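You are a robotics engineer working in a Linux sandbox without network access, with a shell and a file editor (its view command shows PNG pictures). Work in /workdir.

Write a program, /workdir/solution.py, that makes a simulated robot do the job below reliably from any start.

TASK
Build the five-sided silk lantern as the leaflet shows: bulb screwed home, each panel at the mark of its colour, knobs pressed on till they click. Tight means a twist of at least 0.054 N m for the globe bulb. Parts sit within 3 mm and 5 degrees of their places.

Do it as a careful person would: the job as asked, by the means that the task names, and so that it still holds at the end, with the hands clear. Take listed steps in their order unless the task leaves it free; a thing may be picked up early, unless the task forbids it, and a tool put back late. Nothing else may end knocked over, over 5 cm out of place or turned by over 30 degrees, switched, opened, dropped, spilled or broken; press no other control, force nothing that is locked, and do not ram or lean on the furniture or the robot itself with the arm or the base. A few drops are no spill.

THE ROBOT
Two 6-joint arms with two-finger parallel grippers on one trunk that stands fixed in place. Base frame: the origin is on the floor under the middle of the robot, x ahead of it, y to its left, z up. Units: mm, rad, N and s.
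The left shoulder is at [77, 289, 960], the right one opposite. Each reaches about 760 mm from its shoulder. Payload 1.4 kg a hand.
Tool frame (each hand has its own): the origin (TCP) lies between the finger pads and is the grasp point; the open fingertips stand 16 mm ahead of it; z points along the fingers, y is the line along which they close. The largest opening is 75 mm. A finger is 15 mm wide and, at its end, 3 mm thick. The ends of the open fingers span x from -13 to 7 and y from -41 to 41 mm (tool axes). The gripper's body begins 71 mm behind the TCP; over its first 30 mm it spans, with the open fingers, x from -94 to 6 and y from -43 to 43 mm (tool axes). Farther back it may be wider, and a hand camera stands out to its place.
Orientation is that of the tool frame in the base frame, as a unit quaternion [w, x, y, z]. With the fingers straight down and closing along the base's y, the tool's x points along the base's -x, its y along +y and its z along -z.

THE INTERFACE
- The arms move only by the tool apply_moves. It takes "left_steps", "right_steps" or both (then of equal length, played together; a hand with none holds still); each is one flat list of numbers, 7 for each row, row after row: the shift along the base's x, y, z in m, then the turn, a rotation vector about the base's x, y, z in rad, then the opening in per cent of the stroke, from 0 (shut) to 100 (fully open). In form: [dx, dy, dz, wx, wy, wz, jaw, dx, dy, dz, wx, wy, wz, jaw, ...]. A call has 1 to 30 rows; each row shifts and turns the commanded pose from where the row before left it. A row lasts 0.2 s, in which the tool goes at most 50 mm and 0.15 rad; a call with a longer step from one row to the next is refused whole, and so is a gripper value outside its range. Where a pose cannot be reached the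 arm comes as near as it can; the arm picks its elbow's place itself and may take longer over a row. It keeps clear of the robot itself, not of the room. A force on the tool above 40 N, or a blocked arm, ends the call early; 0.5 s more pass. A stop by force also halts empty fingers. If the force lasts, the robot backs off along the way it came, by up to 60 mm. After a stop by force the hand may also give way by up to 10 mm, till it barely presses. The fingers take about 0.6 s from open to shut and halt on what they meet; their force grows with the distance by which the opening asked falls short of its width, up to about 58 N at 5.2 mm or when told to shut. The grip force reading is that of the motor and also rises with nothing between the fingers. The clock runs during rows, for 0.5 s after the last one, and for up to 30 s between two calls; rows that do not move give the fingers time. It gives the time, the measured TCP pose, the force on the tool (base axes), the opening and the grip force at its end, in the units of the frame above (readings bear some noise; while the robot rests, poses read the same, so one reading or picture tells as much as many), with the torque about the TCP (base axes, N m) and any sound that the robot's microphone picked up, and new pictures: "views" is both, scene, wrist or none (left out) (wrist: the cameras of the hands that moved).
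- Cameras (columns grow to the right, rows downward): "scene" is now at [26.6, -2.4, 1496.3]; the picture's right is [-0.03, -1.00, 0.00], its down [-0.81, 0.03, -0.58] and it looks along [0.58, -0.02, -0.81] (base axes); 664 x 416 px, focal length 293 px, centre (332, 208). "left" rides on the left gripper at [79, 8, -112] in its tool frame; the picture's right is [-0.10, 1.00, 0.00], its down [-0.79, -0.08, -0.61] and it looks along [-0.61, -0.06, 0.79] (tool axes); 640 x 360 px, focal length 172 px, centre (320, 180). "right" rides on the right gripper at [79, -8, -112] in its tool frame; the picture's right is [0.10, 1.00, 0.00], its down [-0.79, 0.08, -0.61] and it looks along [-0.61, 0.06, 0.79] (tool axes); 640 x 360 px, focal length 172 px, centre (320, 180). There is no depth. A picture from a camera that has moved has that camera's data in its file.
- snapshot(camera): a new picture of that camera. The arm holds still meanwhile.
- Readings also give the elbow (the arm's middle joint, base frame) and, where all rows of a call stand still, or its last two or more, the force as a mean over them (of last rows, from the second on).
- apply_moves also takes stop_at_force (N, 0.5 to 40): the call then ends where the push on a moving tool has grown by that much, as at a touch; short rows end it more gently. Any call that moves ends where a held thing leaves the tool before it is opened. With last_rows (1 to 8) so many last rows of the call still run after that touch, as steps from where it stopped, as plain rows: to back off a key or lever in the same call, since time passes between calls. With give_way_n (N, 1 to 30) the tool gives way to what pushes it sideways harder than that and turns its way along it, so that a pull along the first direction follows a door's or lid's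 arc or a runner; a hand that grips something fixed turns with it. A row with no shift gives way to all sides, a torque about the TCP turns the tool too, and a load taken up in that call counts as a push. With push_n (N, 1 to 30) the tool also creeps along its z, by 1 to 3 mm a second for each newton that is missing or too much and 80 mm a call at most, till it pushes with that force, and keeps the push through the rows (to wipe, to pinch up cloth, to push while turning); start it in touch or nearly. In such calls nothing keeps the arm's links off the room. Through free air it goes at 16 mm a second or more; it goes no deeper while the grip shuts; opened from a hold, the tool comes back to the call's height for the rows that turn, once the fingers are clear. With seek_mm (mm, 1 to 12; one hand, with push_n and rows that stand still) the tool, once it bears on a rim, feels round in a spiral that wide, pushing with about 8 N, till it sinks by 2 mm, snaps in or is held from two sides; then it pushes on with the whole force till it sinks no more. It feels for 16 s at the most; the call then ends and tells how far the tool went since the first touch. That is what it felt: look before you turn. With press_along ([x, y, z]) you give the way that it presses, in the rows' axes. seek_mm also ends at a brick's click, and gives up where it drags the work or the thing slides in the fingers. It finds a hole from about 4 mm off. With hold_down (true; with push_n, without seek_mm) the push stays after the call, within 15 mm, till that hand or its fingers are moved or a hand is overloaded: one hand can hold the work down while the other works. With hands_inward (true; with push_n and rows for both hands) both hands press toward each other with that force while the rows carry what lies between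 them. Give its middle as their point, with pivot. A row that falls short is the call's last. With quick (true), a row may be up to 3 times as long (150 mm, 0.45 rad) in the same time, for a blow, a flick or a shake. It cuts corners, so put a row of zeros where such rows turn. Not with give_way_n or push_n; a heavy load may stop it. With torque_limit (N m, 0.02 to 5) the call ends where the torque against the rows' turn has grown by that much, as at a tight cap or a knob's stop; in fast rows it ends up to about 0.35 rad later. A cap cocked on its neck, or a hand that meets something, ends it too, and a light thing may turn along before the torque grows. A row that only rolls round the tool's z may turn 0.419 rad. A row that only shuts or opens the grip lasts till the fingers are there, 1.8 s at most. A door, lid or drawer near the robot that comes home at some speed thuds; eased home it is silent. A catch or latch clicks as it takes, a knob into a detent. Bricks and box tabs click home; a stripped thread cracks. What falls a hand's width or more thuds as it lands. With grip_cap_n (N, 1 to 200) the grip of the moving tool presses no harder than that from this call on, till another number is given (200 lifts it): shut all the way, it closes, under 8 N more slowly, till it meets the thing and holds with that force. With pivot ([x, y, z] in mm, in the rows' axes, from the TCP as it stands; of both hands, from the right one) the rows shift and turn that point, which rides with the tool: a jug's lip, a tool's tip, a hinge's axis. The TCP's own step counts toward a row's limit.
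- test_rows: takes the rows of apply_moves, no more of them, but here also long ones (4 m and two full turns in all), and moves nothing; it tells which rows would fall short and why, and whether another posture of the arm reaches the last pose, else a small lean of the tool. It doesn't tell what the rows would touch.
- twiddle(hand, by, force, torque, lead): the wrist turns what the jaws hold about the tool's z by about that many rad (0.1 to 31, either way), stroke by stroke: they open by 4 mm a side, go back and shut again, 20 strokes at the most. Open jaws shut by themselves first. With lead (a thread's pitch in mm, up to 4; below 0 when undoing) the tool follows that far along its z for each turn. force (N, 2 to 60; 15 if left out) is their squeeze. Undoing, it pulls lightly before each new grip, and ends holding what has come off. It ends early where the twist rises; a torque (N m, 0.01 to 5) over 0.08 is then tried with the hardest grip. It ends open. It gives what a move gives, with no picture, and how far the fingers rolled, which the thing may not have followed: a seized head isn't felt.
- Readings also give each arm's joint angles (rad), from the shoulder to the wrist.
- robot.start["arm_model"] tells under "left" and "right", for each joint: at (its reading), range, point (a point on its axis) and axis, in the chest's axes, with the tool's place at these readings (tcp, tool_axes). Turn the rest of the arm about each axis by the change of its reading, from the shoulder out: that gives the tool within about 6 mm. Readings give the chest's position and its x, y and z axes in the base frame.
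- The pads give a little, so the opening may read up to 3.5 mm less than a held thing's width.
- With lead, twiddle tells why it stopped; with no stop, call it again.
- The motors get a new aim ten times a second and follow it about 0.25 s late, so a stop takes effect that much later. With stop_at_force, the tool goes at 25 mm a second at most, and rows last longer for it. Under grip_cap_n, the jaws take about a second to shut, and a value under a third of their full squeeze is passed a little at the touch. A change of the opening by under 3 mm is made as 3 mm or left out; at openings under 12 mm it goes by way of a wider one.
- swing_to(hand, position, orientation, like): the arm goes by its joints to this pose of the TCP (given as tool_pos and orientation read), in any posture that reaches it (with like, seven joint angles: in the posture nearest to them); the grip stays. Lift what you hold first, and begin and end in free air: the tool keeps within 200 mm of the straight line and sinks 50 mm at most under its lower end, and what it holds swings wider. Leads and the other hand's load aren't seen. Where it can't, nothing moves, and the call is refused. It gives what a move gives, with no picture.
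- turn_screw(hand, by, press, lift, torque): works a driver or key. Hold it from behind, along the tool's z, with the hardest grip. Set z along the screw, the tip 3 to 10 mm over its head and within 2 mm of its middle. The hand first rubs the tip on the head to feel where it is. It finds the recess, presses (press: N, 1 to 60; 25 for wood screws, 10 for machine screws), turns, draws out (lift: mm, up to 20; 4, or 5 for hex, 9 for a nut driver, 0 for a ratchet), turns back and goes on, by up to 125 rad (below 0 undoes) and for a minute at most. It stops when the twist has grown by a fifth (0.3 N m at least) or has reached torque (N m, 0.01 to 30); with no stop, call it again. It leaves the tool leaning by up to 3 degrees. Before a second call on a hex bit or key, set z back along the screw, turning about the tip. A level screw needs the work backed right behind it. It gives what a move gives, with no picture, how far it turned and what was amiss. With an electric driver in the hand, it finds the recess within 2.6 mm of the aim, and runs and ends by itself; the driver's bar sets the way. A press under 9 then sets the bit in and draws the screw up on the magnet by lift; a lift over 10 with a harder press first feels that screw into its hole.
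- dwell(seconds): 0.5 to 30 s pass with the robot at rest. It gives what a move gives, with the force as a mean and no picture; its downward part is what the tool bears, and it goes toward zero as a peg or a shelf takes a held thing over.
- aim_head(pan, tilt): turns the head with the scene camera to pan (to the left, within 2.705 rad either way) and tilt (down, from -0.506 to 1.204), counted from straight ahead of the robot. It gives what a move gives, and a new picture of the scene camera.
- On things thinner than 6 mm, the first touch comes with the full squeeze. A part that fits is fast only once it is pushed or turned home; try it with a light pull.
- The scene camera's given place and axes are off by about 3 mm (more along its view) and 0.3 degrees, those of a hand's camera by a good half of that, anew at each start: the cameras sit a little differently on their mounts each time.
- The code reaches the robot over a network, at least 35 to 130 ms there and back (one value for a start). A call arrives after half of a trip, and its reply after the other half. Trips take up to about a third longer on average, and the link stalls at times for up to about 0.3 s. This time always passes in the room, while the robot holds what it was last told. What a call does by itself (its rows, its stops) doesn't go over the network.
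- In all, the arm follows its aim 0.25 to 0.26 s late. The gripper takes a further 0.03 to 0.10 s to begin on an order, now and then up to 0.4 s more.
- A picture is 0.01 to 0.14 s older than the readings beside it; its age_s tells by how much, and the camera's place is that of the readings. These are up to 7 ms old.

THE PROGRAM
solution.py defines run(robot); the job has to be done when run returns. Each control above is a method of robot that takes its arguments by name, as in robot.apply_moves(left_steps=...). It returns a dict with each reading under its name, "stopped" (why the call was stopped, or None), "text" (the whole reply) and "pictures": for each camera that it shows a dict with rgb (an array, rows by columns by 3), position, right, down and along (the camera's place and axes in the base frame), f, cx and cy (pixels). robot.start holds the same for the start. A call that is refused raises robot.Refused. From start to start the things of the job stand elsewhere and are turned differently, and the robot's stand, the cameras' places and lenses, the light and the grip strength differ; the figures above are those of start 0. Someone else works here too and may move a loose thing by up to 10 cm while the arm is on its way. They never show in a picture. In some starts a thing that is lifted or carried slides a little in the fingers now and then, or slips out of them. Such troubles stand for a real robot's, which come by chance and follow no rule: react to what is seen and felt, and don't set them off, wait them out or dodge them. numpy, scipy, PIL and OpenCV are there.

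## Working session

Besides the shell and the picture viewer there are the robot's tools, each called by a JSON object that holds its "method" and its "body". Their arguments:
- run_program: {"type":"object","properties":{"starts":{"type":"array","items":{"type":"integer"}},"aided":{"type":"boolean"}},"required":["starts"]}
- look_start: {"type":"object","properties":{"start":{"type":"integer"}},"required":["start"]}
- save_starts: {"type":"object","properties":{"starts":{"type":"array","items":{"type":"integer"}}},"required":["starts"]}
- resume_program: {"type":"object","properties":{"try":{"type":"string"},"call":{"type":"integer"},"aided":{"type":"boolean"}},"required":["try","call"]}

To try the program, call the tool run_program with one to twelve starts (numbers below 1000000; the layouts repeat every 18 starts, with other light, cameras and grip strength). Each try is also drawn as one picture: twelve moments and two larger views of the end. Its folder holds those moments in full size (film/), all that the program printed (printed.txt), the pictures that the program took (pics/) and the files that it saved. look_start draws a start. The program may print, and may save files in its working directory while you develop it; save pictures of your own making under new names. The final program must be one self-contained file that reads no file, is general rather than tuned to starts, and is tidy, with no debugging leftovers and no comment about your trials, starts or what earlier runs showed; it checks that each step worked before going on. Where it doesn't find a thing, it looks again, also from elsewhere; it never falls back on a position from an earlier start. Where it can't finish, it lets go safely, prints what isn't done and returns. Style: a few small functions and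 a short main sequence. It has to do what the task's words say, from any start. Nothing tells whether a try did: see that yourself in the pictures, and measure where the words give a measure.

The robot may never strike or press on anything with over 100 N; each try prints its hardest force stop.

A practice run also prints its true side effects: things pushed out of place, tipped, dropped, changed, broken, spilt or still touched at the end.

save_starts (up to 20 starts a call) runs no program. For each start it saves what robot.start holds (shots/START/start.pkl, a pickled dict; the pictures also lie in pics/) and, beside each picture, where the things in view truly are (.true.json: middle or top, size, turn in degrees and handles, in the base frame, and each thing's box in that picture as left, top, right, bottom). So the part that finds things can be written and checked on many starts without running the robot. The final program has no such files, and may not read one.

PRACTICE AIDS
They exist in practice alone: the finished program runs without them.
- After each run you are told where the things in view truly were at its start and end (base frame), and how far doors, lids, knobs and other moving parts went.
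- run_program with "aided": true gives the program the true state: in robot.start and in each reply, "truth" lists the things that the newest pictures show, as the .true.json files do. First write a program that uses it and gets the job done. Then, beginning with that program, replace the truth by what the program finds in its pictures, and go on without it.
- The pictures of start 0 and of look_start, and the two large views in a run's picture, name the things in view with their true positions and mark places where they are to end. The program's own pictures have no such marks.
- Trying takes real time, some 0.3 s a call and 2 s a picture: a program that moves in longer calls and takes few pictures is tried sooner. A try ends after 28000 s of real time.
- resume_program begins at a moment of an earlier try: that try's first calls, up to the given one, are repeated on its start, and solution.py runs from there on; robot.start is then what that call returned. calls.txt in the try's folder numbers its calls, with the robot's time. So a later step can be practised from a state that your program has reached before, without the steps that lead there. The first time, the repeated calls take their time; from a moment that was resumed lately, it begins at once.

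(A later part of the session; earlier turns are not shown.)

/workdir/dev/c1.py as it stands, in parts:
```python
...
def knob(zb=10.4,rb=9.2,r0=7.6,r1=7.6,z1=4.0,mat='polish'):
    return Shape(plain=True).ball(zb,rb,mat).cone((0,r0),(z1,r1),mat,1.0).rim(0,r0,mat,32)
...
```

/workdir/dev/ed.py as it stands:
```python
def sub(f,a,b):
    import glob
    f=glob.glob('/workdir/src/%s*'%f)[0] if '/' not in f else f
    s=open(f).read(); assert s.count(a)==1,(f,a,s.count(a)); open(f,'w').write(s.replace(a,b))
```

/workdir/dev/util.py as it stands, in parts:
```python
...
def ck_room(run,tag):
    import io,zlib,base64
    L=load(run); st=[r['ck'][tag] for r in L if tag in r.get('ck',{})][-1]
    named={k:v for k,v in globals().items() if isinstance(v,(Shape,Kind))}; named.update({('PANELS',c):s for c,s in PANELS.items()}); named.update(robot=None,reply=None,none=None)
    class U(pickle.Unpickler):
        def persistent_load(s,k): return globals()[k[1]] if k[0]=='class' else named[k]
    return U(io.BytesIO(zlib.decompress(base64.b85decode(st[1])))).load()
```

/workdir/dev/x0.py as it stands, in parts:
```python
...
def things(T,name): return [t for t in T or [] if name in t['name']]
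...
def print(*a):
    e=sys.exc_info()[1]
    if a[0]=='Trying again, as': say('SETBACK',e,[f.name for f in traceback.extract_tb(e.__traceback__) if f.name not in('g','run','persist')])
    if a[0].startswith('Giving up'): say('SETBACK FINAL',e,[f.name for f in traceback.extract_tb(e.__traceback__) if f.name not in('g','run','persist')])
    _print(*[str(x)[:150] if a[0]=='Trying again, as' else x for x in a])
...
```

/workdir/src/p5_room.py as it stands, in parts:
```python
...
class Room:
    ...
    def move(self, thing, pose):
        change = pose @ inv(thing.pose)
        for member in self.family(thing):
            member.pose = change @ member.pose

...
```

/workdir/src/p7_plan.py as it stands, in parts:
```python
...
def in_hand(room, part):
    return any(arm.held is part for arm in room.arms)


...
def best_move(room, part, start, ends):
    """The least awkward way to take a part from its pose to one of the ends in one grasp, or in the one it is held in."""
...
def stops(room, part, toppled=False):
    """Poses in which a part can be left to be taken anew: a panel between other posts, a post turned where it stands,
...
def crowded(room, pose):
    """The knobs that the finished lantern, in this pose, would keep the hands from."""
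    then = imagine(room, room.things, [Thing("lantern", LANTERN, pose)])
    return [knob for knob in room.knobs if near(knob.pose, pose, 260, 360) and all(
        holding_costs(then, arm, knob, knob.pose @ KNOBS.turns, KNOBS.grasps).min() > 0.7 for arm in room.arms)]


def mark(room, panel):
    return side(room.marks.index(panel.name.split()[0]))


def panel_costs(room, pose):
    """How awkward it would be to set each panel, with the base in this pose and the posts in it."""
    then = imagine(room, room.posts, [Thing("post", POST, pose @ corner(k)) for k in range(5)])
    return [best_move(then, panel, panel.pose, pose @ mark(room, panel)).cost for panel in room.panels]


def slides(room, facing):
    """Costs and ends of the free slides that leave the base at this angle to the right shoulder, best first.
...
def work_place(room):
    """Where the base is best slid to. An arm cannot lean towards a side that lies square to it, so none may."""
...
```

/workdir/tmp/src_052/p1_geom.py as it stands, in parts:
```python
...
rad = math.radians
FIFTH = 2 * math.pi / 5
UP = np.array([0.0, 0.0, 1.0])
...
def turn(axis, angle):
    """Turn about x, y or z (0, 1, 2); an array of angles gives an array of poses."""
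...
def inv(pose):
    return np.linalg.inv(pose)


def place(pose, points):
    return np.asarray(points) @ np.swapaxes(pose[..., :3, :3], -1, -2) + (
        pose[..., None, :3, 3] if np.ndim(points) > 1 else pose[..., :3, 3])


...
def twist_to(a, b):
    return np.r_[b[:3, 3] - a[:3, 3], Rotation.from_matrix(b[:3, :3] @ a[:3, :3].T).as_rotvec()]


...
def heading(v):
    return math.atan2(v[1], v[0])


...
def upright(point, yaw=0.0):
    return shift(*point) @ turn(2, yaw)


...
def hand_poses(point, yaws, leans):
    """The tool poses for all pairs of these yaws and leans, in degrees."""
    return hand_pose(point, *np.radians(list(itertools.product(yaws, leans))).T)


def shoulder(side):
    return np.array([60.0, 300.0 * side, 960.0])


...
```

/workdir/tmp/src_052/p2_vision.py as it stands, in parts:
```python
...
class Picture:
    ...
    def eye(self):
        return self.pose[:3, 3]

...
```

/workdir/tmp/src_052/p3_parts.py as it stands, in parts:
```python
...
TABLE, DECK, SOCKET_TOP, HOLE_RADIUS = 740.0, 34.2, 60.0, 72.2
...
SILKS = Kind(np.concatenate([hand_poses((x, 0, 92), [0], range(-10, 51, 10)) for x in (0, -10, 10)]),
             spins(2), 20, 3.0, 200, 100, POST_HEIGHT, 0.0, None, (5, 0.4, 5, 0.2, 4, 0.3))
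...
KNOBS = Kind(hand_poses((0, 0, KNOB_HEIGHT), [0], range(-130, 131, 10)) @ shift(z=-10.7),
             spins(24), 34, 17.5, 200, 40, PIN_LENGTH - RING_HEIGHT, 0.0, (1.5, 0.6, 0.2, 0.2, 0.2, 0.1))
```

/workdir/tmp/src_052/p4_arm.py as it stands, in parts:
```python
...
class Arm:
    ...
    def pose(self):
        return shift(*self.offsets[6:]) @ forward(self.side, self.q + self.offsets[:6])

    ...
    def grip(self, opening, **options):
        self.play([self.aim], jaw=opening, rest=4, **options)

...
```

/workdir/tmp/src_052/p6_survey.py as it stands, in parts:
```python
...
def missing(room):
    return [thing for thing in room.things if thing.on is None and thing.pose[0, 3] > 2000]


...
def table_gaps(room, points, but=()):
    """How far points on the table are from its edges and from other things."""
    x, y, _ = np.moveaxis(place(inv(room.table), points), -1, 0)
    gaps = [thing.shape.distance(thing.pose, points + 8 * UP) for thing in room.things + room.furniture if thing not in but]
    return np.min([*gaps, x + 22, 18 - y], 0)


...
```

```bash
cd /workdir/dev; cat > t.py <<'E'
from ed import sub
sub('p6','''def table_gaps(room, points, but=()):
    """How far points on the table are from its edges and from other things."""''','''def table_gaps(room, points, but=(), overhang=0.0):
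    """How far points on the table are from its edges and from other things."""''')
sub('p6','''[*gaps, x + 22, 18 - y]''','''[*gaps, x + 22 + overhang, 18 - y]''')
sub('p7','''place(poses, edge), [room.base]).min(1)''','''place(poses, edge), [room.base], overhang=20).min(1)''')
sub('p7','''np.minimum(panels, 5).sum() / 2''','''np.minimum(panels, 12).sum() / 2''')
sub('p7','''(-27, -20, 20, 27)''','''(-28, -23, 23, 28)''')
sub('p7','''    A toppled knob is stood up on the table first, and a grasp that has failed time and again is given up."""
    toppled = part.kind is KNOBS and part.pose[2, 2] < 0.5
    seats = stops(room, part) if toppled else seats
''','''    A knob that has toppled, or may have on its pin, is stood on the table first, and a grasp that has failed time and
    again is given up."""
    toppled = part.kind is KNOBS and part.pose[2, 2] < 0.5
    to_table = toppled or part.kind is KNOBS and part.on is not None and room.setbacks > 1
    seats = stops(room, part) if to_table else seats
''')
sub('p7','''move is direct and not toppled''','''move is direct and not to_table''')
sub('p8','''    arm.grip(0, grip_cap_n=kind.squeeze)
    error = twist_to(np.eye(4), inv(part.pose @ move.grasp) @ arm.pose)
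''','''    error = twist_to(np.eye(4), inv(part.pose @ move.grasp) @ arm.pose)
    arm.grip(0, grip_cap_n=kind.squeeze)
''')
sub('p9','''        return (in_hand(room, knob), knob not in missing(room),''','''        return (in_hand(room, knob) or knob.on is not None, knob not in missing(room),''')
E
python t.py; cat > t.py <<'E'
from util import *
import util
np.set_printoptions(precision=1)
for c in sys.argv[1:]:
    room=ck_room(c,'s2'); t=time.time(); p=work_place(room)
    print(c,p[:2,3],round(math.degrees(twist_to(room.base.pose,p)[5])),'r %d'%np.linalg.norm((p[:3,3]-shoulder(-1))[:2]),[np.array(panel_costs(room,p@turn(2,rad(o)))) for o in(-3,0,3)],len(crowded(room,p)),'%ds'%(time.time()-t),flush=True)
E
export OMP_NUM_THREADS=1; python t.py 053:54 052:36 053:55 053:58 053:66 053:71 & python t.py 052:48 050:4 050:1 048:17 053:64 053:61; wait
```

```text
053:54 [ 408. -108.] -47 r 397 [array([0.4, 0.5, 1.3, 1.6, 0.4]), array([0.4, 0.5, 1.6, 1.1, 0.4]), array([0.4, 0.6, 2.8, 0.9, 0.4])] 0 8s
052:48 [280.  20.] 27 r 388 [array([0.3, 0.3, 0.4, 0.3, 0.8]), array([0.3, 0.3, 0.4, 0.3, 0.7]), array([0.3, 0.3, 0.4, 0.3, 0.6])] 1 10s
052:36 [416. -92.] 26 r 412 [array([1.4, 1.7, 0.4, 0.4, 0.5]), array([1.8, 1.6, 0.4, 0.4, 0.6]), array([inf, 0.9, 0.4, 0.4, 0.7])] 0 8s
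050:4 [400. -12.] 26 r 445 [array([0.7, 1.6, 0.4, 0.4, 0.5]), array([1. , 1.5, 0.4, 0.4, 0.5]), array([1.1, 0.9, 0.4, 0.4, 0.6])] 1 10s
053:55 [ 352. -116.] -6 r 345 [array([0.4, 1. , 0.8, 0.3, 0.3]), array([0.4, 1.1, 0.7, 0.3, 0.3]), array([0.5, 1.1, 0.6, 0.3, 0.3])] 1 7s
050:1 [ 352. -116.] -6 r 345 [array([0.4, 1. , 0.9, 0.3, 0.3]), array([0.5, 1.1, 0.7, 0.3, 0.3]), array([0.5, 1.1, 0.6, 0.3, 0.3])] 1 7s
053:58 [408. -12.] 25 r 451 [array([0.7, 1.7, 0.4, 0.4, 0.5]), array([1. , 1.5, 0.4, 0.4, 0.5]), array([1.2, 0.9, 0.4, 0.4, 0.6])] 1 9s
053:66 [280.  36.] -23 r 401 [array([0.3, 0.4, 0.3, 0.3, 0.8]), array([0.3, 0.4, 0.3, 0.3, 0.9]), array([0.3, 0.4, 0.3, 0.3, 1.1])] 0 9s
053:71 [400.  12.] 72 r 461 [array([0.4, 1.6, 1.3, 0.8, 0.4]), array([0.4, 1.6, 0.9, 0.6, 0.4]), array([0.4, 1.6, 0.6, 0.5, 0.4])] 0 9sTraceback (most recent call last):
  File "/workdir/dev/t.py", line 5, in <module>
    room=ck_room(c,'s2'); t=time.time(); p=work_place(room)
                                           ~~~~~~~~~~^^^^^^
  File "src", line 1265, in work_place
  File "src", line 1259, in awkwardness
  File "src", line 1233, in panel_costs
  File "src", line 1161, in best_move
  File "src", line 1151, in holding_costs
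  File "src", line 949, in cost
AttributeError: 'Room' object has no attribute 'setbacks'
```

```bash
cd /workdir/dev; cat > t.py <<'E'
from util import *
import util
np.set_printoptions(precision=1)
room=ck_room('052:36','s2')
print(room.table[:2,3],room.panels[0].on.pose[:2,3],math.degrees(heading(room.panels[0].on.pose[:3,0])), room.base.pose[:2,3])
for k, angle in itertools.product(range(5), (-28, -23, 23, 28)):
  for c,p in itertools.islice(slides(room, k * FIFTH + rad(angle)), 1): print(angle,'%.1f'%c,p[:2,3],round(math.degrees(twist_to(room.base.pose,p)[5])),np.array([max(panel_costs(room,p@turn(2,rad(o)))) for o in(-3,0,3)]))
def row(r,zs):
    util.SILKS=SILKS._replace(grasps=np.concatenate([hand_poses((x, 0, z), [0], range(-10, 51, 10)) for x in (0, -10, 10) for z in zs]))
    for p in room.panels: p.kind=util.SILKS
    out=[]
    pt=shoulder(-1)*[1,1,0]+r*np.array([math.cos(.53),math.sin(.53),0])+TABLE*UP
    for a in range(15,37,3):
        pose=upright(pt,.53+math.pi+rad(a)); out.append(max(panel_costs(room,pose)))
    print(r,zs,np.array(out),flush=True)
for zs in ((92,),(92,84),(92,78)):
    for r in (430,420,410): row(r,zs)
E
time python t.py; sed -n 1,60p ../src/p3*.py
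```

```text
[341.6 415.9] [ 440.  -328.4] -9.323992685378007 [545.  -45.7]
-28 3.9 [424. -84.] -102 [inf 1.9 2. ]
-23 3.8 [424. -84.] -97 [1.7 2.3 inf]
23 2.7 [416. -76.] -49 [inf 2.3 1.7]
28 2.7 [416. -92.] -46 [1.7 1.7 inf]
-28 2.6 [424. -76.] -29 [inf 2.1 2.3]
-23 2.5 [424. -84.] -25 [1.7 2.3 inf]
23 2.3 [416. -76.] 23 [inf 2.3 1.7]
28 2.3 [416. -92.] 26 [1.7 1.8 inf]
-28 2.8 [424. -76.] 43 [inf 2.2 2.3]
-23 2.9 [424. -84.] 47 [1.7 2.4 inf]
23 3.5 [416. -76.] 95 [inf 2.3 1.7]
28 3.6 [416. -92.] 98 [1.7 1.8 inf]
-28 7.4 [ 552. -108.] 105 [inf inf inf]
430 (92,) [inf inf inf 2.3 2.  inf inf inf]
420 (92,) [inf inf 2.8 2.3 1.7 inf inf inf]
410 (92,) [inf inf 2.4 1.8 1.6 2.8 inf inf]
430 (92, 84) [inf inf inf 2.3 1.7 inf inf inf]
420 (92, 84) [inf inf 2.8 2.1 1.6 2.1 inf inf]
410 (92, 84) [inf inf 2.4 1.7 1.4 1.7 2.5 inf]
430 (92, 78) [inf inf inf 2.3 1.7 2.2 inf inf]
420 (92, 78) [inf inf 2.8 1.9 1.6 1.8 2.4 inf]
410 (92, 78) [inf inf 2.1 1.8 1.5 1.7 2.1 2.9]
# ---------------------------------------------------------------- the parts (origins on their undersides)

TABLE, DECK, SOCKET_TOP, HOLE_RADIUS = 740.0, 34.2, 60.0, 72.2
POST_HEIGHT, PIN_LENGTH, TENON_LENGTH = 111.7, 18.2, 14.0
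PANEL_HEIGHT, RING_HEIGHT, GLOBE_HEIGHT, KNOB_HEIGHT = 110.0, 10.0, 44.5, 10.2
BULB_CAUGHT, BULB_HOME = 51.5, 46.0
KEY = np.array([[-5.4, -6.3, 0], [1.0, -6.3, 0], [8.35, 0, 0], [1.0, 6.3, 0], [-5.4, 6.3, 0]])


def corner(k):
    return turn(2, k * FIFTH) @ shift(HOLE_RADIUS, 0, DECK)


def side(k):
    """Frame in the middle between posts k and k + 1, with x along the side."""
    return turn(2, (k + 0.5) * FIFTH) @ shift(HOLE_RADIUS * math.cos(FIFTH / 2), 0, DECK) @ turn(2, math.pi / 2)


def base_shape():
    shape = Shape().face(polygon(5, 95.06, DECK), "wood")
    for k in range(5):
        shape.face([*polygon(5, 95.06, 16.3)[[k - 1, k]], DECK * UP + polygon(5, 95.06)[k]], "pine", sides=[0])
        shape.face(place(side(k), rectangle((-16, 16), (-16.6, -7.2))), "wood", cut_out=True, sides=(1, 2, 3))
        shape.face(place(corner(k), KEY), "wood", cut_out=True)
    shape.body(np.r_[polygon(5, 95.06), polygon(5, 95.06, DECK)]).body(np.r_[polygon(5, 106), polygon(5, 106, 16)])
    return shape.turned((DECK, 18.5), (SOCKET_TOP + 1, 16))


def post_shape():
    shape, tip = Shape().cone((0, 11.3), (POST_HEIGHT, 11.3), "walnut", 4).rim(0, 11.3, "walnut", 56), POST_HEIGHT + PIN_LENGTH - 2.9
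    shape.cone((POST_HEIGHT, 2.9), (tip, 2.9), "brass", 2).rim(POST_HEIGHT, 2.9, "brass", 16).ball(tip, 2.9, "brass")
    for groove, lip in itertools.product((-126, 126), (-1, 1)):
        strip = [[11.3, 0, 0], [11.3, lip, 0], [11.3, lip, POST_HEIGHT], [11.3, 0, POST_HEIGHT]]
        shape.face(place(turn(2, rad(groove + 12.8 * lip)), strip[::lip]), "walnut", 8, sides=[3])
    return shape.turned((-TENON_LENGTH, 6), (0, 6))


def ring_shape():
    shape = Shape()
    for hole in polygon(5, HOLE_RADIUS, RING_HEIGHT):
        shape.face(polygon(8, 3.9) + hole, "wood", cut_out=True)
    shape.plain = True
    for k in range(5):
        shape.prism(np.r_[polygon(5, 93.0)[[k - 1, k]], polygon(5, 50.2)[[k, k - 1]]], RING_HEIGHT, "pine")
    return shape


def bulb_shape(material):
    shape = Shape(plain=True).ball(GLOBE_HEIGHT, 20.5, material).cone((12.9, 9.8), (35, 17.8), material, 2.5)
    return shape.rim(12.9, 9.8, material).turned((1.3, 6.65), (12.9, 6.65))


def panel_rack_shape():
    shape = Shape().prism(rectangle((-46, 46), (-95.7, 95.7)), 23, "pine")
    for y, end in itertools.product(range(-72, 73, 36), spins(2)):
        shape.face(place(end, rectangle((36, 46), (y - 3, y + 3), 23)), "pine", cut_out=True, sides=(0, 2))
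        shape.face(place(end, [[46, y - 3, 6], [46, y + 3, 6], [46, y + 3, 23], [46, y - 3, 23]]), "pine", cut_out=True, sides=(0, 1, 3))
    return shape


real	0m20.789s
user	0m20.874s
sys	0m0.076s
```

```bash
cd /workdir/dev; cat > t.py <<'E'
from ed import sub
sub('p7','''(-28, -23, 23, 28)''','''(-25.5, -20, 20, 25.5)''')
E
python t.py; cat > wp.py <<'E'
from util import *
import util
np.set_printoptions(precision=1)
for c in sys.argv[1:]:
    room=ck_room(c,'s2'); room.setbacks=0; t=time.time(); p=work_place(room)
    print(c,p[:2,3],round(math.degrees(twist_to(room.base.pose,p)[5])),'r %d'%np.linalg.norm((p[:3,3]-shoulder(-1))[:2]),np.array([max(panel_costs(room,p@turn(2,rad(o)))) for o in(-4.5,-3,0,3,4.5)]),len(crowded(room,p)),'%ds'%(time.time()-t),flush=True)
E
export OMP_NUM_THREADS=1; python wp.py 053:54 052:36 053:55 053:58 053:66 053:71 052:41 052:44 052:47 053:57 & python wp.py 052:48 050:4 050:1 048:17 053:64 053:61 052:50 052:52 053:69 053:63; wait
```

```text
053:54 [408. -92.] 24 r 405 [2.4 2.3 1.7 1.8 4.4] 0 8s
052:48 [280.  20.] 25 r 388 [1.  0.9 0.8 0.7 0.7] 1 10s
052:36 [416. -76.] 25 r 420 [2.8 2.3 1.7 2.3 inf] 0 7s
050:4 [400. -12.] 23 r 445 [2.3 2.3 1.6 1.2 1.1] 1 10s
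053:55 [ 352. -116.] -8 r 345 [1.4 1.1 1.  1.1 1.1] 1 7s
050:1 [ 352. -116.] -8 r 345 [1.4 1.3 1.  1.1 1.1] 1 7s
053:58 [408. -12.] 23 r 451 [2.3 2.3 1.6 1.5 1.1] 1 9s
048:17 [416.  -4.] -32 r 462 [1.6 1.6 1.6 1.6 1.6] 0 10s
053:66 [280.  20.] 19 r 388 [1.5 1.2 1.  0.8 0.8] 0 10s
053:64 [312. -60.] -18 r 348 [0.4 0.4 0.5 0.5 0.6] 0 9s
053:71 [408.   4.] -31 r 462 [1.6 1.7 1.7 1.7 1.7] 0 10s
053:61 [ 360. -116.] -21 r 351 [0.9 0.7 0.6 0.7 0.9] 0 8s
052:41 [ 352. -116.] 8 r 345 [0.8 0.7 0.7 0.8 0.9] 0 8s
052:50 [ 352. -116.] -25 r 345 [1.1 1.1 0.7 1.  1. ] 0 8s
052:44 [ 360. -132.] -32 r 343 [0.5 0.5 0.7 0.7 0.8] 1 10s
052:52 [ 368. -108.] 19 r 362 [0.9 0.7 0.6 0.5 0.5] 0 9s
052:47 [ 400. -140.] 15 r 375 [1.  0.9 0.7 0.6 0.6] 1 9s
053:69 [320. -76.] 4 r 343 [0.8 0.7 0.6 0.5 0.5] 0 9s
053:57 [ 328. -132.] 20 r 316 [0.5 0.5 0.5 0.4 0.4] 0 9s
053:63 [ 360. -108.] 0 r 356 [0.4 0.5 0.5 0.6 0.6] 0 9s
```

```bash
cd /workdir/dev; cat > t.py <<'E'
from ed import sub
sub('p3','''hand_poses((x, 0, 92), [0], range(-10, 51, 10)) for x in (0, -10, 10)]''','''hand_poses((x, 0, z), [0], range(-10, 51, 10)) for x in (0, -10, 10) for z in (92, 82)]''')
E
python t.py; cat > t.py <<'E'
from util import *
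import util
np.set_printoptions(precision=1)
for c in sys.argv[1:]:
    room=ck_room(c,'s10'); out=[]
    for p in room.panels:
        m=best_move(room,p,p.pose,room.base.pose@mark(room,p)); out.append('%s %.1f x%d z%d l%d'%(m.arm.name[0],m.cost,m.grasp[0,3],m.grasp[2,3],math.degrees(math.acos(-m.grasp[2,2]))))
    print(c,' | '.join(out))
E
python t.py 053:54 053:55 053:57 053:58 053:60 053:61 053:63 053:64 053:66 053:71
```

```text
053:54 r 0.9 x0 z82 l29 | r 2.5 x10 z92 l50 | r 0.4 x-10 z92 l20 | r 0.4 x-10 z92 l20 | r 0.5 x0 z92 l29
053:55 r 0.4 x-10 z92 l20 | r 0.8 x-10 z82 l20 | r 0.7 x-10 z82 l20 | r 0.3 x-10 z92 l10 | r 0.3 x-10 z92 l10
053:57 r 0.3 x-10 z92 l10 | r 0.5 x-10 z92 l20 | r 0.3 x-10 z92 l10 | r 0.3 x-10 z92 l10 | r 0.3 x-10 z92 l10
053:58 r 0.6 x-10 z82 l20 | r 1.6 x10 z92 l40 | r 0.4 x-10 z92 l20 | r 0.4 x-10 z92 l20 | r 0.5 x0 z92 l29
053:60 r 0.4 x-10 z92 l10 | r 0.3 x-10 z92 l10 | r 0.3 x-10 z92 l10 | r 0.3 x-10 z92 l10 | r 0.3 x-10 z92 l10
053:61 r 0.4 x-10 z92 l20 | r 0.3 x-10 z92 l10 | r 0.3 x-10 z92 l10 | r 0.9 x0 z82 l29 | r 0.4 x-10 z92 l10
053:63 r 0.7 x0 z92 l29 | r 0.3 x-10 z92 l10 | r 0.4 x-10 z92 l20 | r 0.3 x-10 z92 l10 | r 0.3 x-10 z92 l10
053:64 r 0.3 x-10 z92 l10 | r 0.5 x-10 z92 l20 | r 0.3 x-10 z92 l10 | r 0.4 x-10 z92 l20 | r 0.3 x-10 z92 l10
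053:66 r 0.3 x-10 z92 l10 | r 0.3 x-10 z92 l10 | r 0.4 x-10 z92 l20 | r 0.3 x-10 z92 l10 | r 1.2 x10 z82 l40
053:71 l 1.6 x0 z92 l40 | r 0.4 x-10 z92 l20 | r 0.4 x-10 z92 l20 | r 0.8 x10 z92 l40 | r 0.8 x0 z92 l29
```

```bash
cd /workdir; ls; wc -l src/*.py; cat dev/dryall.sh; cat dev/mk.sh
```

```text
dev
pics
runs
shots
solution.py
src
start0
tmp
  175 src/p1_geom.py
  310 src/p2_vision.py
  120 src/p3_parts.py
  193 src/p4_arm.py
  213 src/p5_room.py
  110 src/p6_survey.py
  144 src/p7_plan.py
  316 src/p8_skills.py
  247 src/p9_job.py
 1828 total
export OMP_NUM_THREADS=1; cd /workdir/dev
(python dry.py 0 1 2 3 4 5 6 7 8 > ../tmp/d1.txt 2>&1 &  python dry.py 9 10 11 12 13 14 15 16 17 > ../tmp/d2.txt 2>&1; wait); cat ../tmp/d1.txt ../tmp/d2.txt | sed -E 's/ [a-z]{2}:[lr]0\.[0-9]\([0-9>]*\)/./g' | cut -c1-520
#!/bin/bash
# mk.sh eN [run tag]
cd /workdir; cat src/p*.py dev/x0.py dev/$1.py > solution.py
if [ -n "$2" ]; then python - "$2" "$3" >> solution.py <<'PY'
import sys,pickle,glob
n,_,st=sys.argv[1].partition(':')
for r in pickle.load(open(glob.glob(f'/workdir/runs/{int(n):03d}_start{st or "*"}/log.pkl')[0],'rb')):
    if sys.argv[2] in r.get('ck',{}): s=r['ck'][sys.argv[2]]
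print('STATE=',repr(s)); print('resume at call',s[0],file=sys.stderr)
PY
fi
python -c "import ast;ast.parse(open('solution.py').read())"
```

```bash
cd /workdir; cat src/p8_skills.py src/p9_job.py
```

```text
# ---------------------------------------------------------------- handling the parts

PECKS, SPOTS = 10, box_corners(np.arange(-5, 5.1, 0.5), np.arange(-5, 5.1, 0.5), [0])
# A post that fell back into its bore may have turned there; its key is tried at these angles in turn.
FALLEN_POST = (-12, 0, 6, -6, 12)


def sight(room, arm, thing, play=None, trace=1.0):
    """Find a thing at its place, or at least this share of its edges."""
    fit = room.see(arm, thing, play)
    if not fit.good and fit.share < trace:
        raise Setback("the %s is not where it was" % thing.name, thing)


def view(room, arm, point, distance, yaws=range(0, 360, 15)):
    """Take a hand to where its camera looks down on a point."""
    tools = hand_poses(point, yaws, range(0, 41, 10)) @ shift(z=-distance)
    room.go(arm, tools[room.cost(arm, tools, arm.opening, 20.0).argmin()])


def search(room, thing):
    """Look for a thing with the head and, until it shows beyond doubt, with the hands from several places."""
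    finds = [spot(room, thing, head_picture(room))]
    for x, y in ((230, 180), (230, 0), (380, 250), (230, -180), (380, -100), (330, -380)):
        if believe(room, thing, finds[-1], WARY):
            return
        arm = room.left if y >= 0 else room.right
        with contextlib.suppress(Setback):
            view(room, arm, (x, y, TABLE), 170)
        finds.append(spot(room, thing, arm.look()))
    if not believe(room, thing, max(finds, key=lambda find: find.clarity)):
        room.blanks.clear()
        raise Setback("the %s is nowhere to be seen" % thing.name)


def peer(room, point, offset):
    """Bring either hand's camera, if one can get there, steeply over a point at this offset in the tool frame."""
    tools = hand_poses(point, range(0, 360, 15), range(0, 41, 10))[:, None] @ turn(2, np.radians(range(-100, 101, 25)))
    tools = tools.reshape(-1, 4, 4) @ inv(shift(*offset))
    costs = np.array([room.cost(arm, tools, 30, 12.0) - 5 * unit(place(tools, arm.mount[:3, 3]) - point)[:, 2]
                      for arm in room.arms]) + np.where(tools[:, 2, 3] < TABLE + 42, np.inf, 0)
    which, k = np.unravel_index(costs.argmin(), costs.shape)
    if costs[which, k] < np.inf:
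        room.go(room.arms[which], tools[k], 30)
        return room.arms[which]


def size_up(room, part):
    """From afar a bulb or a knob is little more than a ball: look straight down on it to see how it lies."""
    ball = np.r_[place(part.pose, KNOB_HEIGHT * UP)[:2], TABLE + KNOB_HEIGHT]
    arm = peer(room, ball, (75, 0, -15)) if part.kind is KNOBS else peer(room, place(part.pose, GLOBE_HEIGHT * UP), (40, 0, 70))
    if arm is None:
        return
    if part.kind is BULBS:
        believe(room, part, spot(room, part, arm.look()))
    else:
        poses = set_down(shift(*ball)) @ np.r_[spins(1), spins(12) @ LYING_KNOB]
        found = best_fit(arm.look(), KNOB, poses, room.solids(part), play=(6, 6, 3, 0.05, 0.05, 10)).pose
        part.pose = shift(*ball - place(found, KNOB_HEIGHT * UP)) @ found
    sight(room, arm, part, part.play)


def look_on(room, arm):
    """A hand sees a tall part only end on: bring the other one to a new place, from where it sees the part's side."""
    other, frame = arm.other, upright(arm.held.pose[:3, 3], heading(arm.pose[:3, 1]) - math.pi / 2)
    angles, downs, distances = box_corners(np.radians([*range(-45, 46, 15), *range(135, 226, 15)]), (0.2, 0.6), (190, 240)).T
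    eyes = place(frame, np.c_[np.sin(angles), np.cos(angles), downs] * (distances / np.hypot(1, downs))[:, None])
    tools = hand_poses((0, 0, 0), range(0, 360, 15), range(0, 51, 10))
    tools = np.array([shift(*eye) for eye in eyes])[:, None] @ tools @ shift(*-other.mount[:3, 3])
    points = place(inv(tools), place(frame, box_corners((-45, 0, 45), [0], (-110, -40, 30, 110))))
    ahead = place(inv(other.mount), points)
    blocked = hidden(points.reshape(-1, 3), other.mount[:3, 3], gripper_shape(other.opening).solids(np.eye(4), 3))
    seen = np.all(np.abs(ahead[..., :2]) < ahead[..., 2:] * [1.6, 0.95], -1) & ~blocked.reshape(points.shape[:-1])
    stale = np.linalg.norm(eyes - place(other.pose, other.mount[:3, 3]), axis=1) < 80
    costs = 8 * (1 - seen.mean(-1)) + (2 * np.sin(angles) ** 2 + distances / 100 + 2 * stale)[:, None]
    fair = seen.mean(-1) > 0.7
    costs = costs[fair] + room.cost(other, tools[fair], other.opening, 30.0, also=[bulk(arm)])
    for k in costs.argsort()[:min(3, np.isfinite(costs).sum())]:
        if room.route(other, other.posture(tools[fair][k]), 16.0) is not None:
            return room.travel(other, tools[fair][k])


def approach(room, arm, part, grasp, distance, must_see):
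    if part.on:
        sight(room, arm, part.on)
    sight(room, arm, part, trace=1.0 if must_see else 0.0)
    goal = part.pose @ grasp @ shift(z=-distance)
    arm.glide(goal, 12 if distance else 6)
    arm.settle(goal, 1.5 if distance else 1.0)


def feel_table(arm):
    """Touch the table with the fingertips, which tells the hand's height better than the sight of a small thing."""
    for _ in range(3):
        before = arm.pose[2, 3]
        arm.dip(7)
        if arm.pose[2, 3] > before - 5:
            tips = place(arm.pose, box_corners((-7, 6), (-arm.opening / 2, arm.opening / 2), [16]))
            arm.correct(np.eye(9)[8] * (TABLE - tips[:, 2].min()))
            return arm.dip(-5)


def close_in(room, arm, part, grasp):
    """Bring the open hand to a grasp, given in the part's frame, looking at the part on the way."""
    room.go(arm, part.pose @ grasp @ shift(z=-STAND_OFF), part.kind.opening)
    arm.way_out = arm.pose
    approach(room, arm, part, grasp, CLOSE, must_see=part.kind is not SILKS)
    approach(room, arm, part, grasp, 0.0, must_see=part.kind is not SILKS and part.kind is not KNOBS)
    if part.kind is KNOBS and not part.on:
        feel_table(arm)
        approach(room, arm, part, grasp, 0.0, must_see=False)


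def take(room, part, move):
    """Grip a part as the move has it, unless the hand holds it already."""
    arm, kind = move.arm, part.kind
    arm.planned_hold = inv(move.grasp)
    if arm.held:
        return
    part.pose = move.start
    close_in(room, arm, part, move.grasp)
    error = twist_to(np.eye(4), inv(part.pose @ move.grasp) @ arm.pose)
    arm.grip(0, grip_cap_n=kind.squeeze)
    part.origin, arm.clicked = part.whereabouts, False
    arm.held, arm.hold = part, inv(move.grasp @ nudged(np.eye(4), error * [1, 0, 1, 0, 1, 0]))
    if not arm.grips:
        arm.held, part.tumbled = None, True
        raise Setback("the fingers missed the %s" % part.name)
    arm.way_out = raised(arm.pose, lift_from(part.pose, kind))


def let_go(arm, kind):
    arm.held, arm.way_out = None, arm.pose @ shift(z=-STAND_OFF)
    arm.grip(kind.opening)
    arm.withdraw()


def take_aim(room, arm, host=None, most_turn=8):
    """See afresh how the part sits in the fingers, and where its host is, with the other hand too if it looks on."""
    kind, arm.hold_doubt = arm.held.kind, spread(ANY_SLIP, arm.pose, arm.held.pose)
    if not arm.grips:
        raise Setback("the %s has slipped out" % arm.held.name)
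    if host:
        sight(room, arm, host, trace=0.25)
    if kind.slip and not room.see_held(arm, arm, kind.slip):
        room.see_held(arm, arm, 2.5 * np.array(kind.slip))
    if host and arm.other.name not in room.parked and room.see(arm.other, host).good:
        room.see_held(arm, arm.other, kind.side_slip)
    if not near(arm.hold, arm.planned_hold, np.inf, most_turn):
        raise Setback("the %s has turned in the fingers" % arm.held.name)


def height(arm, seat):
    return arm.held.pose[2, 3] - seat[2, 3]


def feel_tip(arm, seat):
    """The held part's tip rests on its seat's rim: correct the part's pose in the way that the picture left open."""
    part = arm.held.pose
    rates = np.r_[UP, np.cross(part[:3, 2] * arm.held.kind.tip, UP)]
    leaning = arm.hold_doubt @ rates
    gap = np.clip(arm.held.kind.entry - height(arm, seat), -3, 3)
    arm.held.pose = nudged(part, 0.8 * gap * leaning / (rates @ leaning))
    arm.hold = inv(arm.pose) @ arm.held.pose


def peck(arm, seat, belief):
    """Set the held part's tip down where its way in most likely is; if it doesn't go in there, that grows less likely."""
    kind, spot = arm.held.kind, SPOTS[belief.argmax()]
    arm.settle(seat @ shift(*spot + kind.entry * UP) @ inv(arm.hold), 0.6, place(arm.hold, kind.tip * UP), 7, True)
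    arm.dip(height(arm, seat) - kind.entry + 2)
    landing = place(inv(seat) @ arm.held.pose, kind.tip * UP)
    arm.dip(6)
    if height(arm, seat) < kind.entry - 4.5:
        return True
    feel_tip(arm, seat)
    trail = np.linspace(landing, place(inv(seat) @ arm.held.pose, kind.tip * UP), 8)
    belief *= 1 - 0.85 * np.exp(-((SPOTS - trail[:, None])[..., :2] ** 2).sum(2).min(0) / 1.5)
    arm.dip(height(arm, seat) - kind.entry - 3)
    return False


def sink(arm, seat):
    """Lower the held part all the way into its seat, stirring where it catches."""
    catches = 0
    while catches < 3:
        before = height(arm, seat)
        arm.glide(raised(seat, max(before - 30, -2)) @ inv(arm.hold), 6 if before > 28 else 3)
        if np.linalg.norm(twist_to(seat, arm.held.pose)[:2]) > 7:
            break
        if height(arm, seat) < 2 or before - 2 < height(arm, seat) < max(5, arm.held.kind.entry / 10):
            return True
        if height(arm, seat) > before - 2:
            arm.stir(raised(seat, before) @ inv(arm.hold), np.zeros(3), 3, rad(2), 4)
            catches += 1
    return arm.clicked


def enter(room, arm, host, at, hover):
    """Peck at the seat until the held part goes in; after every few pecks in vain, rise and take a better aim."""
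    kind, across = arm.held.kind, (inv(host.pose @ at) @ arm.pose)[:3, 1]
    belief = np.exp(-((SPOTS ** 2).sum(1) + (SPOTS @ across) ** 2) / 7)
    for attempt in range(PECKS):
        arm.way_out = raised(host.pose @ at, kind.entry + 6) @ inv(arm.hold)
        arm.glide(arm.way_out, 6)
        blocked = arm.force[2] > 3.0
        if not blocked:
            take_aim(room, arm, host)
            if peck(arm, host.pose @ at, belief):
                arm.held.origin = host.pose @ at, SEATED, host
                if sink(arm, host.pose @ at):
                    return
        if blocked or attempt % 3 == 1:
            arm.withdraw()
            arm.glide(hover(), 8)
            if kind.side_slip:
                look_on(room, arm)
                belief = belief ** 0.3
            take_aim(room, arm, host)
            arm.settle(hover(), 1.5)
    raise Setback("the %s does not go in" % arm.held.name)


def put(room, arm, host, at, entry):
    """Carry the held part to a pose in the host's frame, or in the room's if there is no host, and set it in."""
    def tool(up, aside=0.0):
        return raised((host.pose if host else np.eye(4)) @ at, entry + up) @ shift(y=aside) @ inv(arm.hold)

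    arm.withdraw()
    arm.held.on = None
    take_aim(room, arm)
    hovers = [(HOVER, 0), *itertools.product((HOVER, 19, 10), (-22, 22))]
    best = np.argmin(room.cost(arm, np.array([tool(*hover) for hover in hovers]), arm.opening) + [0, 1, 1, 2, 2, 3, 3])
    room.go(arm, tool(*hovers[best]))
    if host and arm.held.kind is BULBS:
        look_on(room, arm)
    take_aim(room, arm, host)
    arm.settle(tool(*hovers[best]), 1.5)
    if host:
        enter(room, arm, host, at, lambda: tool(*hovers[best]))
    else:
        sink(arm, at)


def swivel(arm, end):
    """Turn the held part where it stands."""
    arm.glide(raised(end, 1.5) @ inv(arm.hold), 20)
    arm.settle(raised(end, 1.5) @ inv(arm.hold), 1.0)


def leave(room, part, move):
    """Take a part to a stop on its way, and let go of it there."""
    take(room, part, move)
    if part.kind is POSTS:
        swivel(move.arm, move.end)
    elif in_lantern(move.end):
        at = inv(room.base.pose) @ move.end
        put(room, move.arm, room.base, at, part.kind.entry)
        nestle(move.arm)
        part.whereabouts = room.base.pose @ at, SEATED, room.base
    else:
        put(room, move.arm, None, move.end, 0.0)
        part.play, part.tumbled = part.unfound[1], part.tumbled or room.setbacks > 0
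    let_go(move.arm, part.kind)


def bring(room, part, host, seats):
    """Take a part to the handiest of these seats on the host, leaving it on the way if need be; the hand keeps hold of it."""
    if part.root in missing(room):
        search(room, part.root)
    for _ in range(5):
        if part.tumbled and (part.kind is BULBS or part.kind is KNOBS) and not (part.on or in_hand(room, part)):
            size_up(room, part)
        move, direct = next_move(room, part, host.pose @ seats)
        if direct:
            at = inv(host.pose) @ move.end
            take(room, part, move)
            twist = FALLEN_POST[room.setbacks % 5] if part.tumbled and part.kind is POSTS else 0
            put(room, move.arm, host, at @ turn(2, rad(twist)), part.kind.entry)
            return move.arm, at
        leave(room, part, move)
    raise Setback("the %s cannot be taken to its place" % part.name)


def nestle(arm):
    arm.bear(3.0)
    arm.bear(0.0)


def press(arm):
    """Press the held knob down harder and harder, until it clicks or the arm can do no more."""
    with contextlib.suppress(Setback):
        for push in range(8, 27, 3):
            if not arm.clicked:
                arm.bear(push)
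    arm.anchor()
    arm.bear(0.0)


def build_in(room, part, host, seats, finish=nestle):
    """Set a part into one of the seats, let go of it, and see that it stays there."""
    arm, at = bring(room, part, host, np.array(seats))
    finish(arm)
    if height(arm, host.pose @ at) < -7 and not arm.clicked:
        raise Setback("nothing bears the %s" % part.name, host)
    let_go(arm, part.kind)
    part.whereabouts = host.pose @ at, SEATED, host
    if not arm.clicked:
        sight(room, arm, room.base)
        seen = room.see(arm, part).good or part.kind is SILKS
        if part.kind is KNOBS or not (seen and near(host.pose @ at, part.pose, 3, 5)):
            part.play = ASKEW
            raise Setback("the %s is not home" % part.name)
    part.pose, part.seated = host.pose @ at, True


# ---------------------------------------------------------------- the steps of the leaflet

# The wrist's reading (N m) of a tight bulb: twice what is asked, as friction shows in it too.
TIGHT = 0.11


def get_bearings(room):
    """Let each hand look at the base, which shows how far off its readings are, and read the colours of the marks."""
    votes, patch = 0, box_corners(range(-12, 13, 4), (-14, -12, -10), [0])
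    for arm in room.arms:
        view(room, arm, place(room.base.pose, DECK * UP), 130)
        arm.calibrate()
        sight(room, arm, room.base)
        votes += np.array([colour_votes(room, arm, room.base, place(side(k), patch)) for k in range(5)])
    room.marks = matched(votes)


def read_colours(room):
    """Look into the rack at a slant, to tell the panels apart."""
    rack, arm = room.panels[0].on, room.right
    yaw = round(math.degrees(heading(rack.pose[:3, 0])))
    view(room, arm, place(rack.pose, (0, 0, 110)), 70, yaw + np.array([-50, -40, -30, 30, 40, 50]))
    sight(room, arm, rack)
    patch = box_corners(range(-30, 31, 6), [0], range(30, 105, 6))
    votes = [colour_votes(room, arm, panel, patch) for panel in room.panels]
    for panel, colour in zip(room.panels, matched(votes)):
        panel.name, panel.shape = colour + " panel", PANELS[colour]


def arrived(base, goal):
    return np.abs(twist_to(base.pose, goal) / [6, 6, 99, 1, 1, rad(2.5)]).max() < 1


def drag_base(room, goal):
    """Slide the base by its socket; the hand has to lead it, as it lags behind."""
    base, lead = room.base, goal
    cost, arm, grasp, _, _ = best_move(room, base, base.pose, goal)
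    if cost == np.inf:
        return
    close_in(room, arm, base, grasp)
    arm.grip(0, grip_cap_n=BASES.squeeze)
    for _ in range(4):
        hold, arm.way_out = inv(arm.pose) @ base.pose, lead @ grasp @ shift(z=-STAND_OFF)
        arm.glide(lead @ grasp, 8, push=-5.0)
        base.pose = set_down(arm.pose @ hold)
        room.see(arm, base, DRAGGED)
        if arrived(base, goal):
            break
        lead = nudged(lead, twist_to(base.pose, goal).clip(*np.outer((-1, 1), [13, 13, 0, 0, 0, 0.35])))
    arm.bear(0.0)
    let_go(arm, BASES)
    sight(room, arm, base, DRAGGED)
    base.pose = set_down(base.pose)
    sight(room, arm, base, LOOSE)


def make_room(room, pose):
    """Move aside the knobs that could hardly be picked up once the lantern stands in this pose."""
    then = imagine(room, [], [Thing("lantern", LANTERN, pose)])
    for knob in [knob for knob in room.knobs if in_hand(room, knob)] + crowded(room, pose):
        ways = [(best_move(room, knob, knob.pose, stop), best_move(then, knob, stop, stop)) for stop in stops(then, knob)]
        move, later = min(ways, key=lambda way: way[0].cost + way[1].cost)
        if move.cost + later.cost < np.inf:
            leave(room, knob, move)


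def place_base(room):
    """Bring the base to where both arms can work on it, unless it still stands there."""
    if room.placed is not None and near(room.base.pose, room.placed, 20, 5):
        return
    goal = work_place(room)
    make_room(room, goal)
    for _ in range(3):
        if not arrived(room.base, goal):
            drag_base(room, goal)
    make_room(room, room.base.pose)
    room.placed = room.base.pose


def set_bulb(room):
    def steady(arm):
        nestle(arm)
        take_aim(room, arm, room.base, most_turn=25)
        pose = inv(room.base.pose) @ room.bulb.pose
        if math.hypot(*place(pose, GLOBE_HEIGHT * UP)[:2]) > 6 or pose[2, 2] < math.cos(rad(15)):
            raise Setback("the bulb would topple")

    place_base(room)
    build_in(room, room.bulb, room.base, [shift(z=BULB_CAUGHT)], steady)


def on_globe(room, arm, lean, angles):
    """Tool poses that hold the globe of the bulb in its socket, turned by these angles from straight ahead of the arm."""
    globe = place(room.base.pose, (BULB_CAUGHT - 2 + GLOBE_HEIGHT) * UP)
    return hand_poses(globe, math.degrees(heading(globe - shoulder(arm.side))) + np.array(angles), [lean])


def screwing_plan(room):
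    """The arm, the least lean and the widest sweep with which the bulb can be turned."""
    for lean, sweep, arm in itertools.product((0, 10, 20, 30), (80, 48), (room.right, room.left)):
        tools = on_globe(room, arm, lean, (0, 0, -sweep, sweep))
        tools[0] = tools[0] @ shift(z=-STAND_OFF)
        if leeway(arm.posture(tools)).min() > 0.08:
            return arm, lean, sweep
    raise Setback("the bulb is out of reach")


def screw_bulb(room):
    """Turn the bulb stroke by stroke, with a grip so light that it slips before the thread could strip."""
    (arm, lean, sweep), twists = screwing_plan(room), []
    room.go(arm, on_globe(room, arm, lean, [0])[0] @ shift(z=-STAND_OFF), BULBS.opening)
    sight(room, arm, room.base)
    sight(room, arm, room.bulb)
    arm.way_out = arm.pose
    arm.glide(on_globe(room, arm, lean, [0])[0], 8)
    while len(twists) < 90:
        back = on_globe(room, arm, lean, range(-sweep if twists else 0, sweep + 1, 16))
        arm.follow(arm.posture(back))
        arm.settle(back[-1], 1.0)
        arm.grip(0, grip_cap_n=8 if len(twists) < 60 else 12)
        for angle in range(sweep, -sweep, -16):
            arm.follow(arm.posture(on_globe(room, arm, lean, (angle - 5, angle - 11, angle - 16))), rest=2)
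            twists.append(arm.twist)
            if sum(twists[-3:]) > 3 * TIGHT:
                let_go(arm, BULBS)
                room.bulb.pose = room.base.pose @ shift(z=BULB_HOME)
                return sight(room, arm, room.bulb)
        arm.grip(BULBS.opening)
    raise Setback("the bulb does not get tight")


def set_post(room):
    """Set the next post of the rack into the farthest empty hole."""
    holes = vacant(room, room.base, [corner(k) for k in range(5)])
    farthest = max(holes, key=lambda at: np.linalg.norm((room.base.pose @ at)[:3, 3] - shoulder(-1)))
    build_in(room, next(post for post in room.posts if not post.seated), room.base, [farthest])


def set_panel(room):
    """Set the panel that is under way, else the most awkward one, while there are still free sides to leave it in."""
    def urgency(panel):
        cost = best_move(room, panel, panel.pose, room.base.pose @ mark(room, panel)).cost
        return in_hand(room, panel) or panel.on is room.base, max(cost, DETOUR)

    panel = max((panel for panel in room.panels if not panel.seated), key=urgency)
    build_in(room, panel, room.base, [mark(room, panel)])


def set_ring(room):
    """Set the ring over the pins; from then on they stand where it holds them."""
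    build_in(room, room.ring, room.base, [shift(z=DECK + POST_HEIGHT)])
    for post in room.posts:
        post.on = room.ring


def set_knob(room):
    """Press a knob on the pin that suits it best: first those with room round them, and those that only one arm reaches."""
    def urgency(knob):
        return (in_hand(room, knob) or knob.on is not None, knob not in missing(room),
                min(table_gaps(room, knob.pose[None, :3, 3], [knob])[0], 22), np.linalg.norm(knob.pose[:3, 3] - shoulder(-1)))

    loose = [knob for knob in room.knobs if not knob.seated]
    if loose:
        pins = vacant(room, room.ring, [shift(*point) for point in polygon(5, HOLE_RADIUS, RING_HEIGHT)])
        build_in(room, max(loose, key=urgency), room.ring, pins, press)


# ---------------------------------------------------------------- setbacks, and the main sequence

TRIES = 12


def back_off(room):
    """Take the hands out of what they were at. What has slipped out has most likely fallen back; what has clicked stays."""
    for arm in room.arms:
        arm.anchor()
        part = arm.held
        if part and (arm.clicked or not arm.grips):
            part.whereabouts, part.seated, part.tumbled = part.origin, arm.clicked, True
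            let_go(arm, part.kind)
        elif arm.way_out is not None:
            arm.grip(arm.jaw if part else max(arm.jaw, arm.opening + 12))
            arm.withdraw()


def find_again(room, thing):
    """A part that was not at its place may lie anywhere on the table; else what it stands on may have been moved."""
    if thing.kind and not (thing.racked or thing.seated or thing is room.base):
        room.blanks += [thing.pose] * (thing.kind is KNOBS)
        thing.whereabouts, thing.tumbled = thing.unfound, True
    before, root = room.base.pose, thing.root
    believe(room, root, spot(room, root, head_picture(room)), WARY if root in missing(room) else 1.0)
    if room.base.pose is not before:
        arm = room.left if room.right.held else room.right
        view(room, arm, place(room.base.pose, 100 * UP), 150)
        sight(room, arm, room.base, LOOSE)


def persist(room, step):
    """Do a step; after a setback, back off, find anew what was astray and try again."""
    astray = None
    for room.setbacks in range(TRIES):
        try:
            if room.setbacks:
                back_off(room)
            if astray:
                find_again(room, astray)
            return step(room)
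        except (Setback, ValueError) as trouble:
            if room.setbacks == TRIES - 1:
                raise Setback(str(trouble))
            print("Trying again, as", trouble)
            astray = getattr(trouble, "astray", None)


def stand_down(room):
    """Set down what the hands still hold, and take them clear."""
    back_off(room)
    for arm in room.arms:
        if arm.held:
            part, arm.planned_hold = arm.held, arm.hold
            put(room, arm, None, part.origin[0], part.kind.lift)
            let_go(arm, part.kind)
        room.park(arm)


JOB = {"finding the parts": [survey, get_bearings, read_colours],
       "placing the base": [place_base],
       "screwing in the bulb": [set_bulb, screw_bulb],
       "setting the posts": [set_post] * 5,
       "setting the panels": [set_panel] * 5,
       "setting the ring": [set_ring],
       "pressing on the knobs": [set_knob] * 5}


def run(robot):
    room, to_do = Room(robot), list(JOB)
    try:
        for task, steps in JOB.items():
            for step in steps:
                persist(room, step)
            to_do.remove(task)
        print("The lantern is built.")
    except Setback as setback:
        print("Giving up, as %s. Not done: %s." % (setback, ", ".join(to_do)))
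    with contextlib.suppress(Setback):
        persist(room, stand_down)
```

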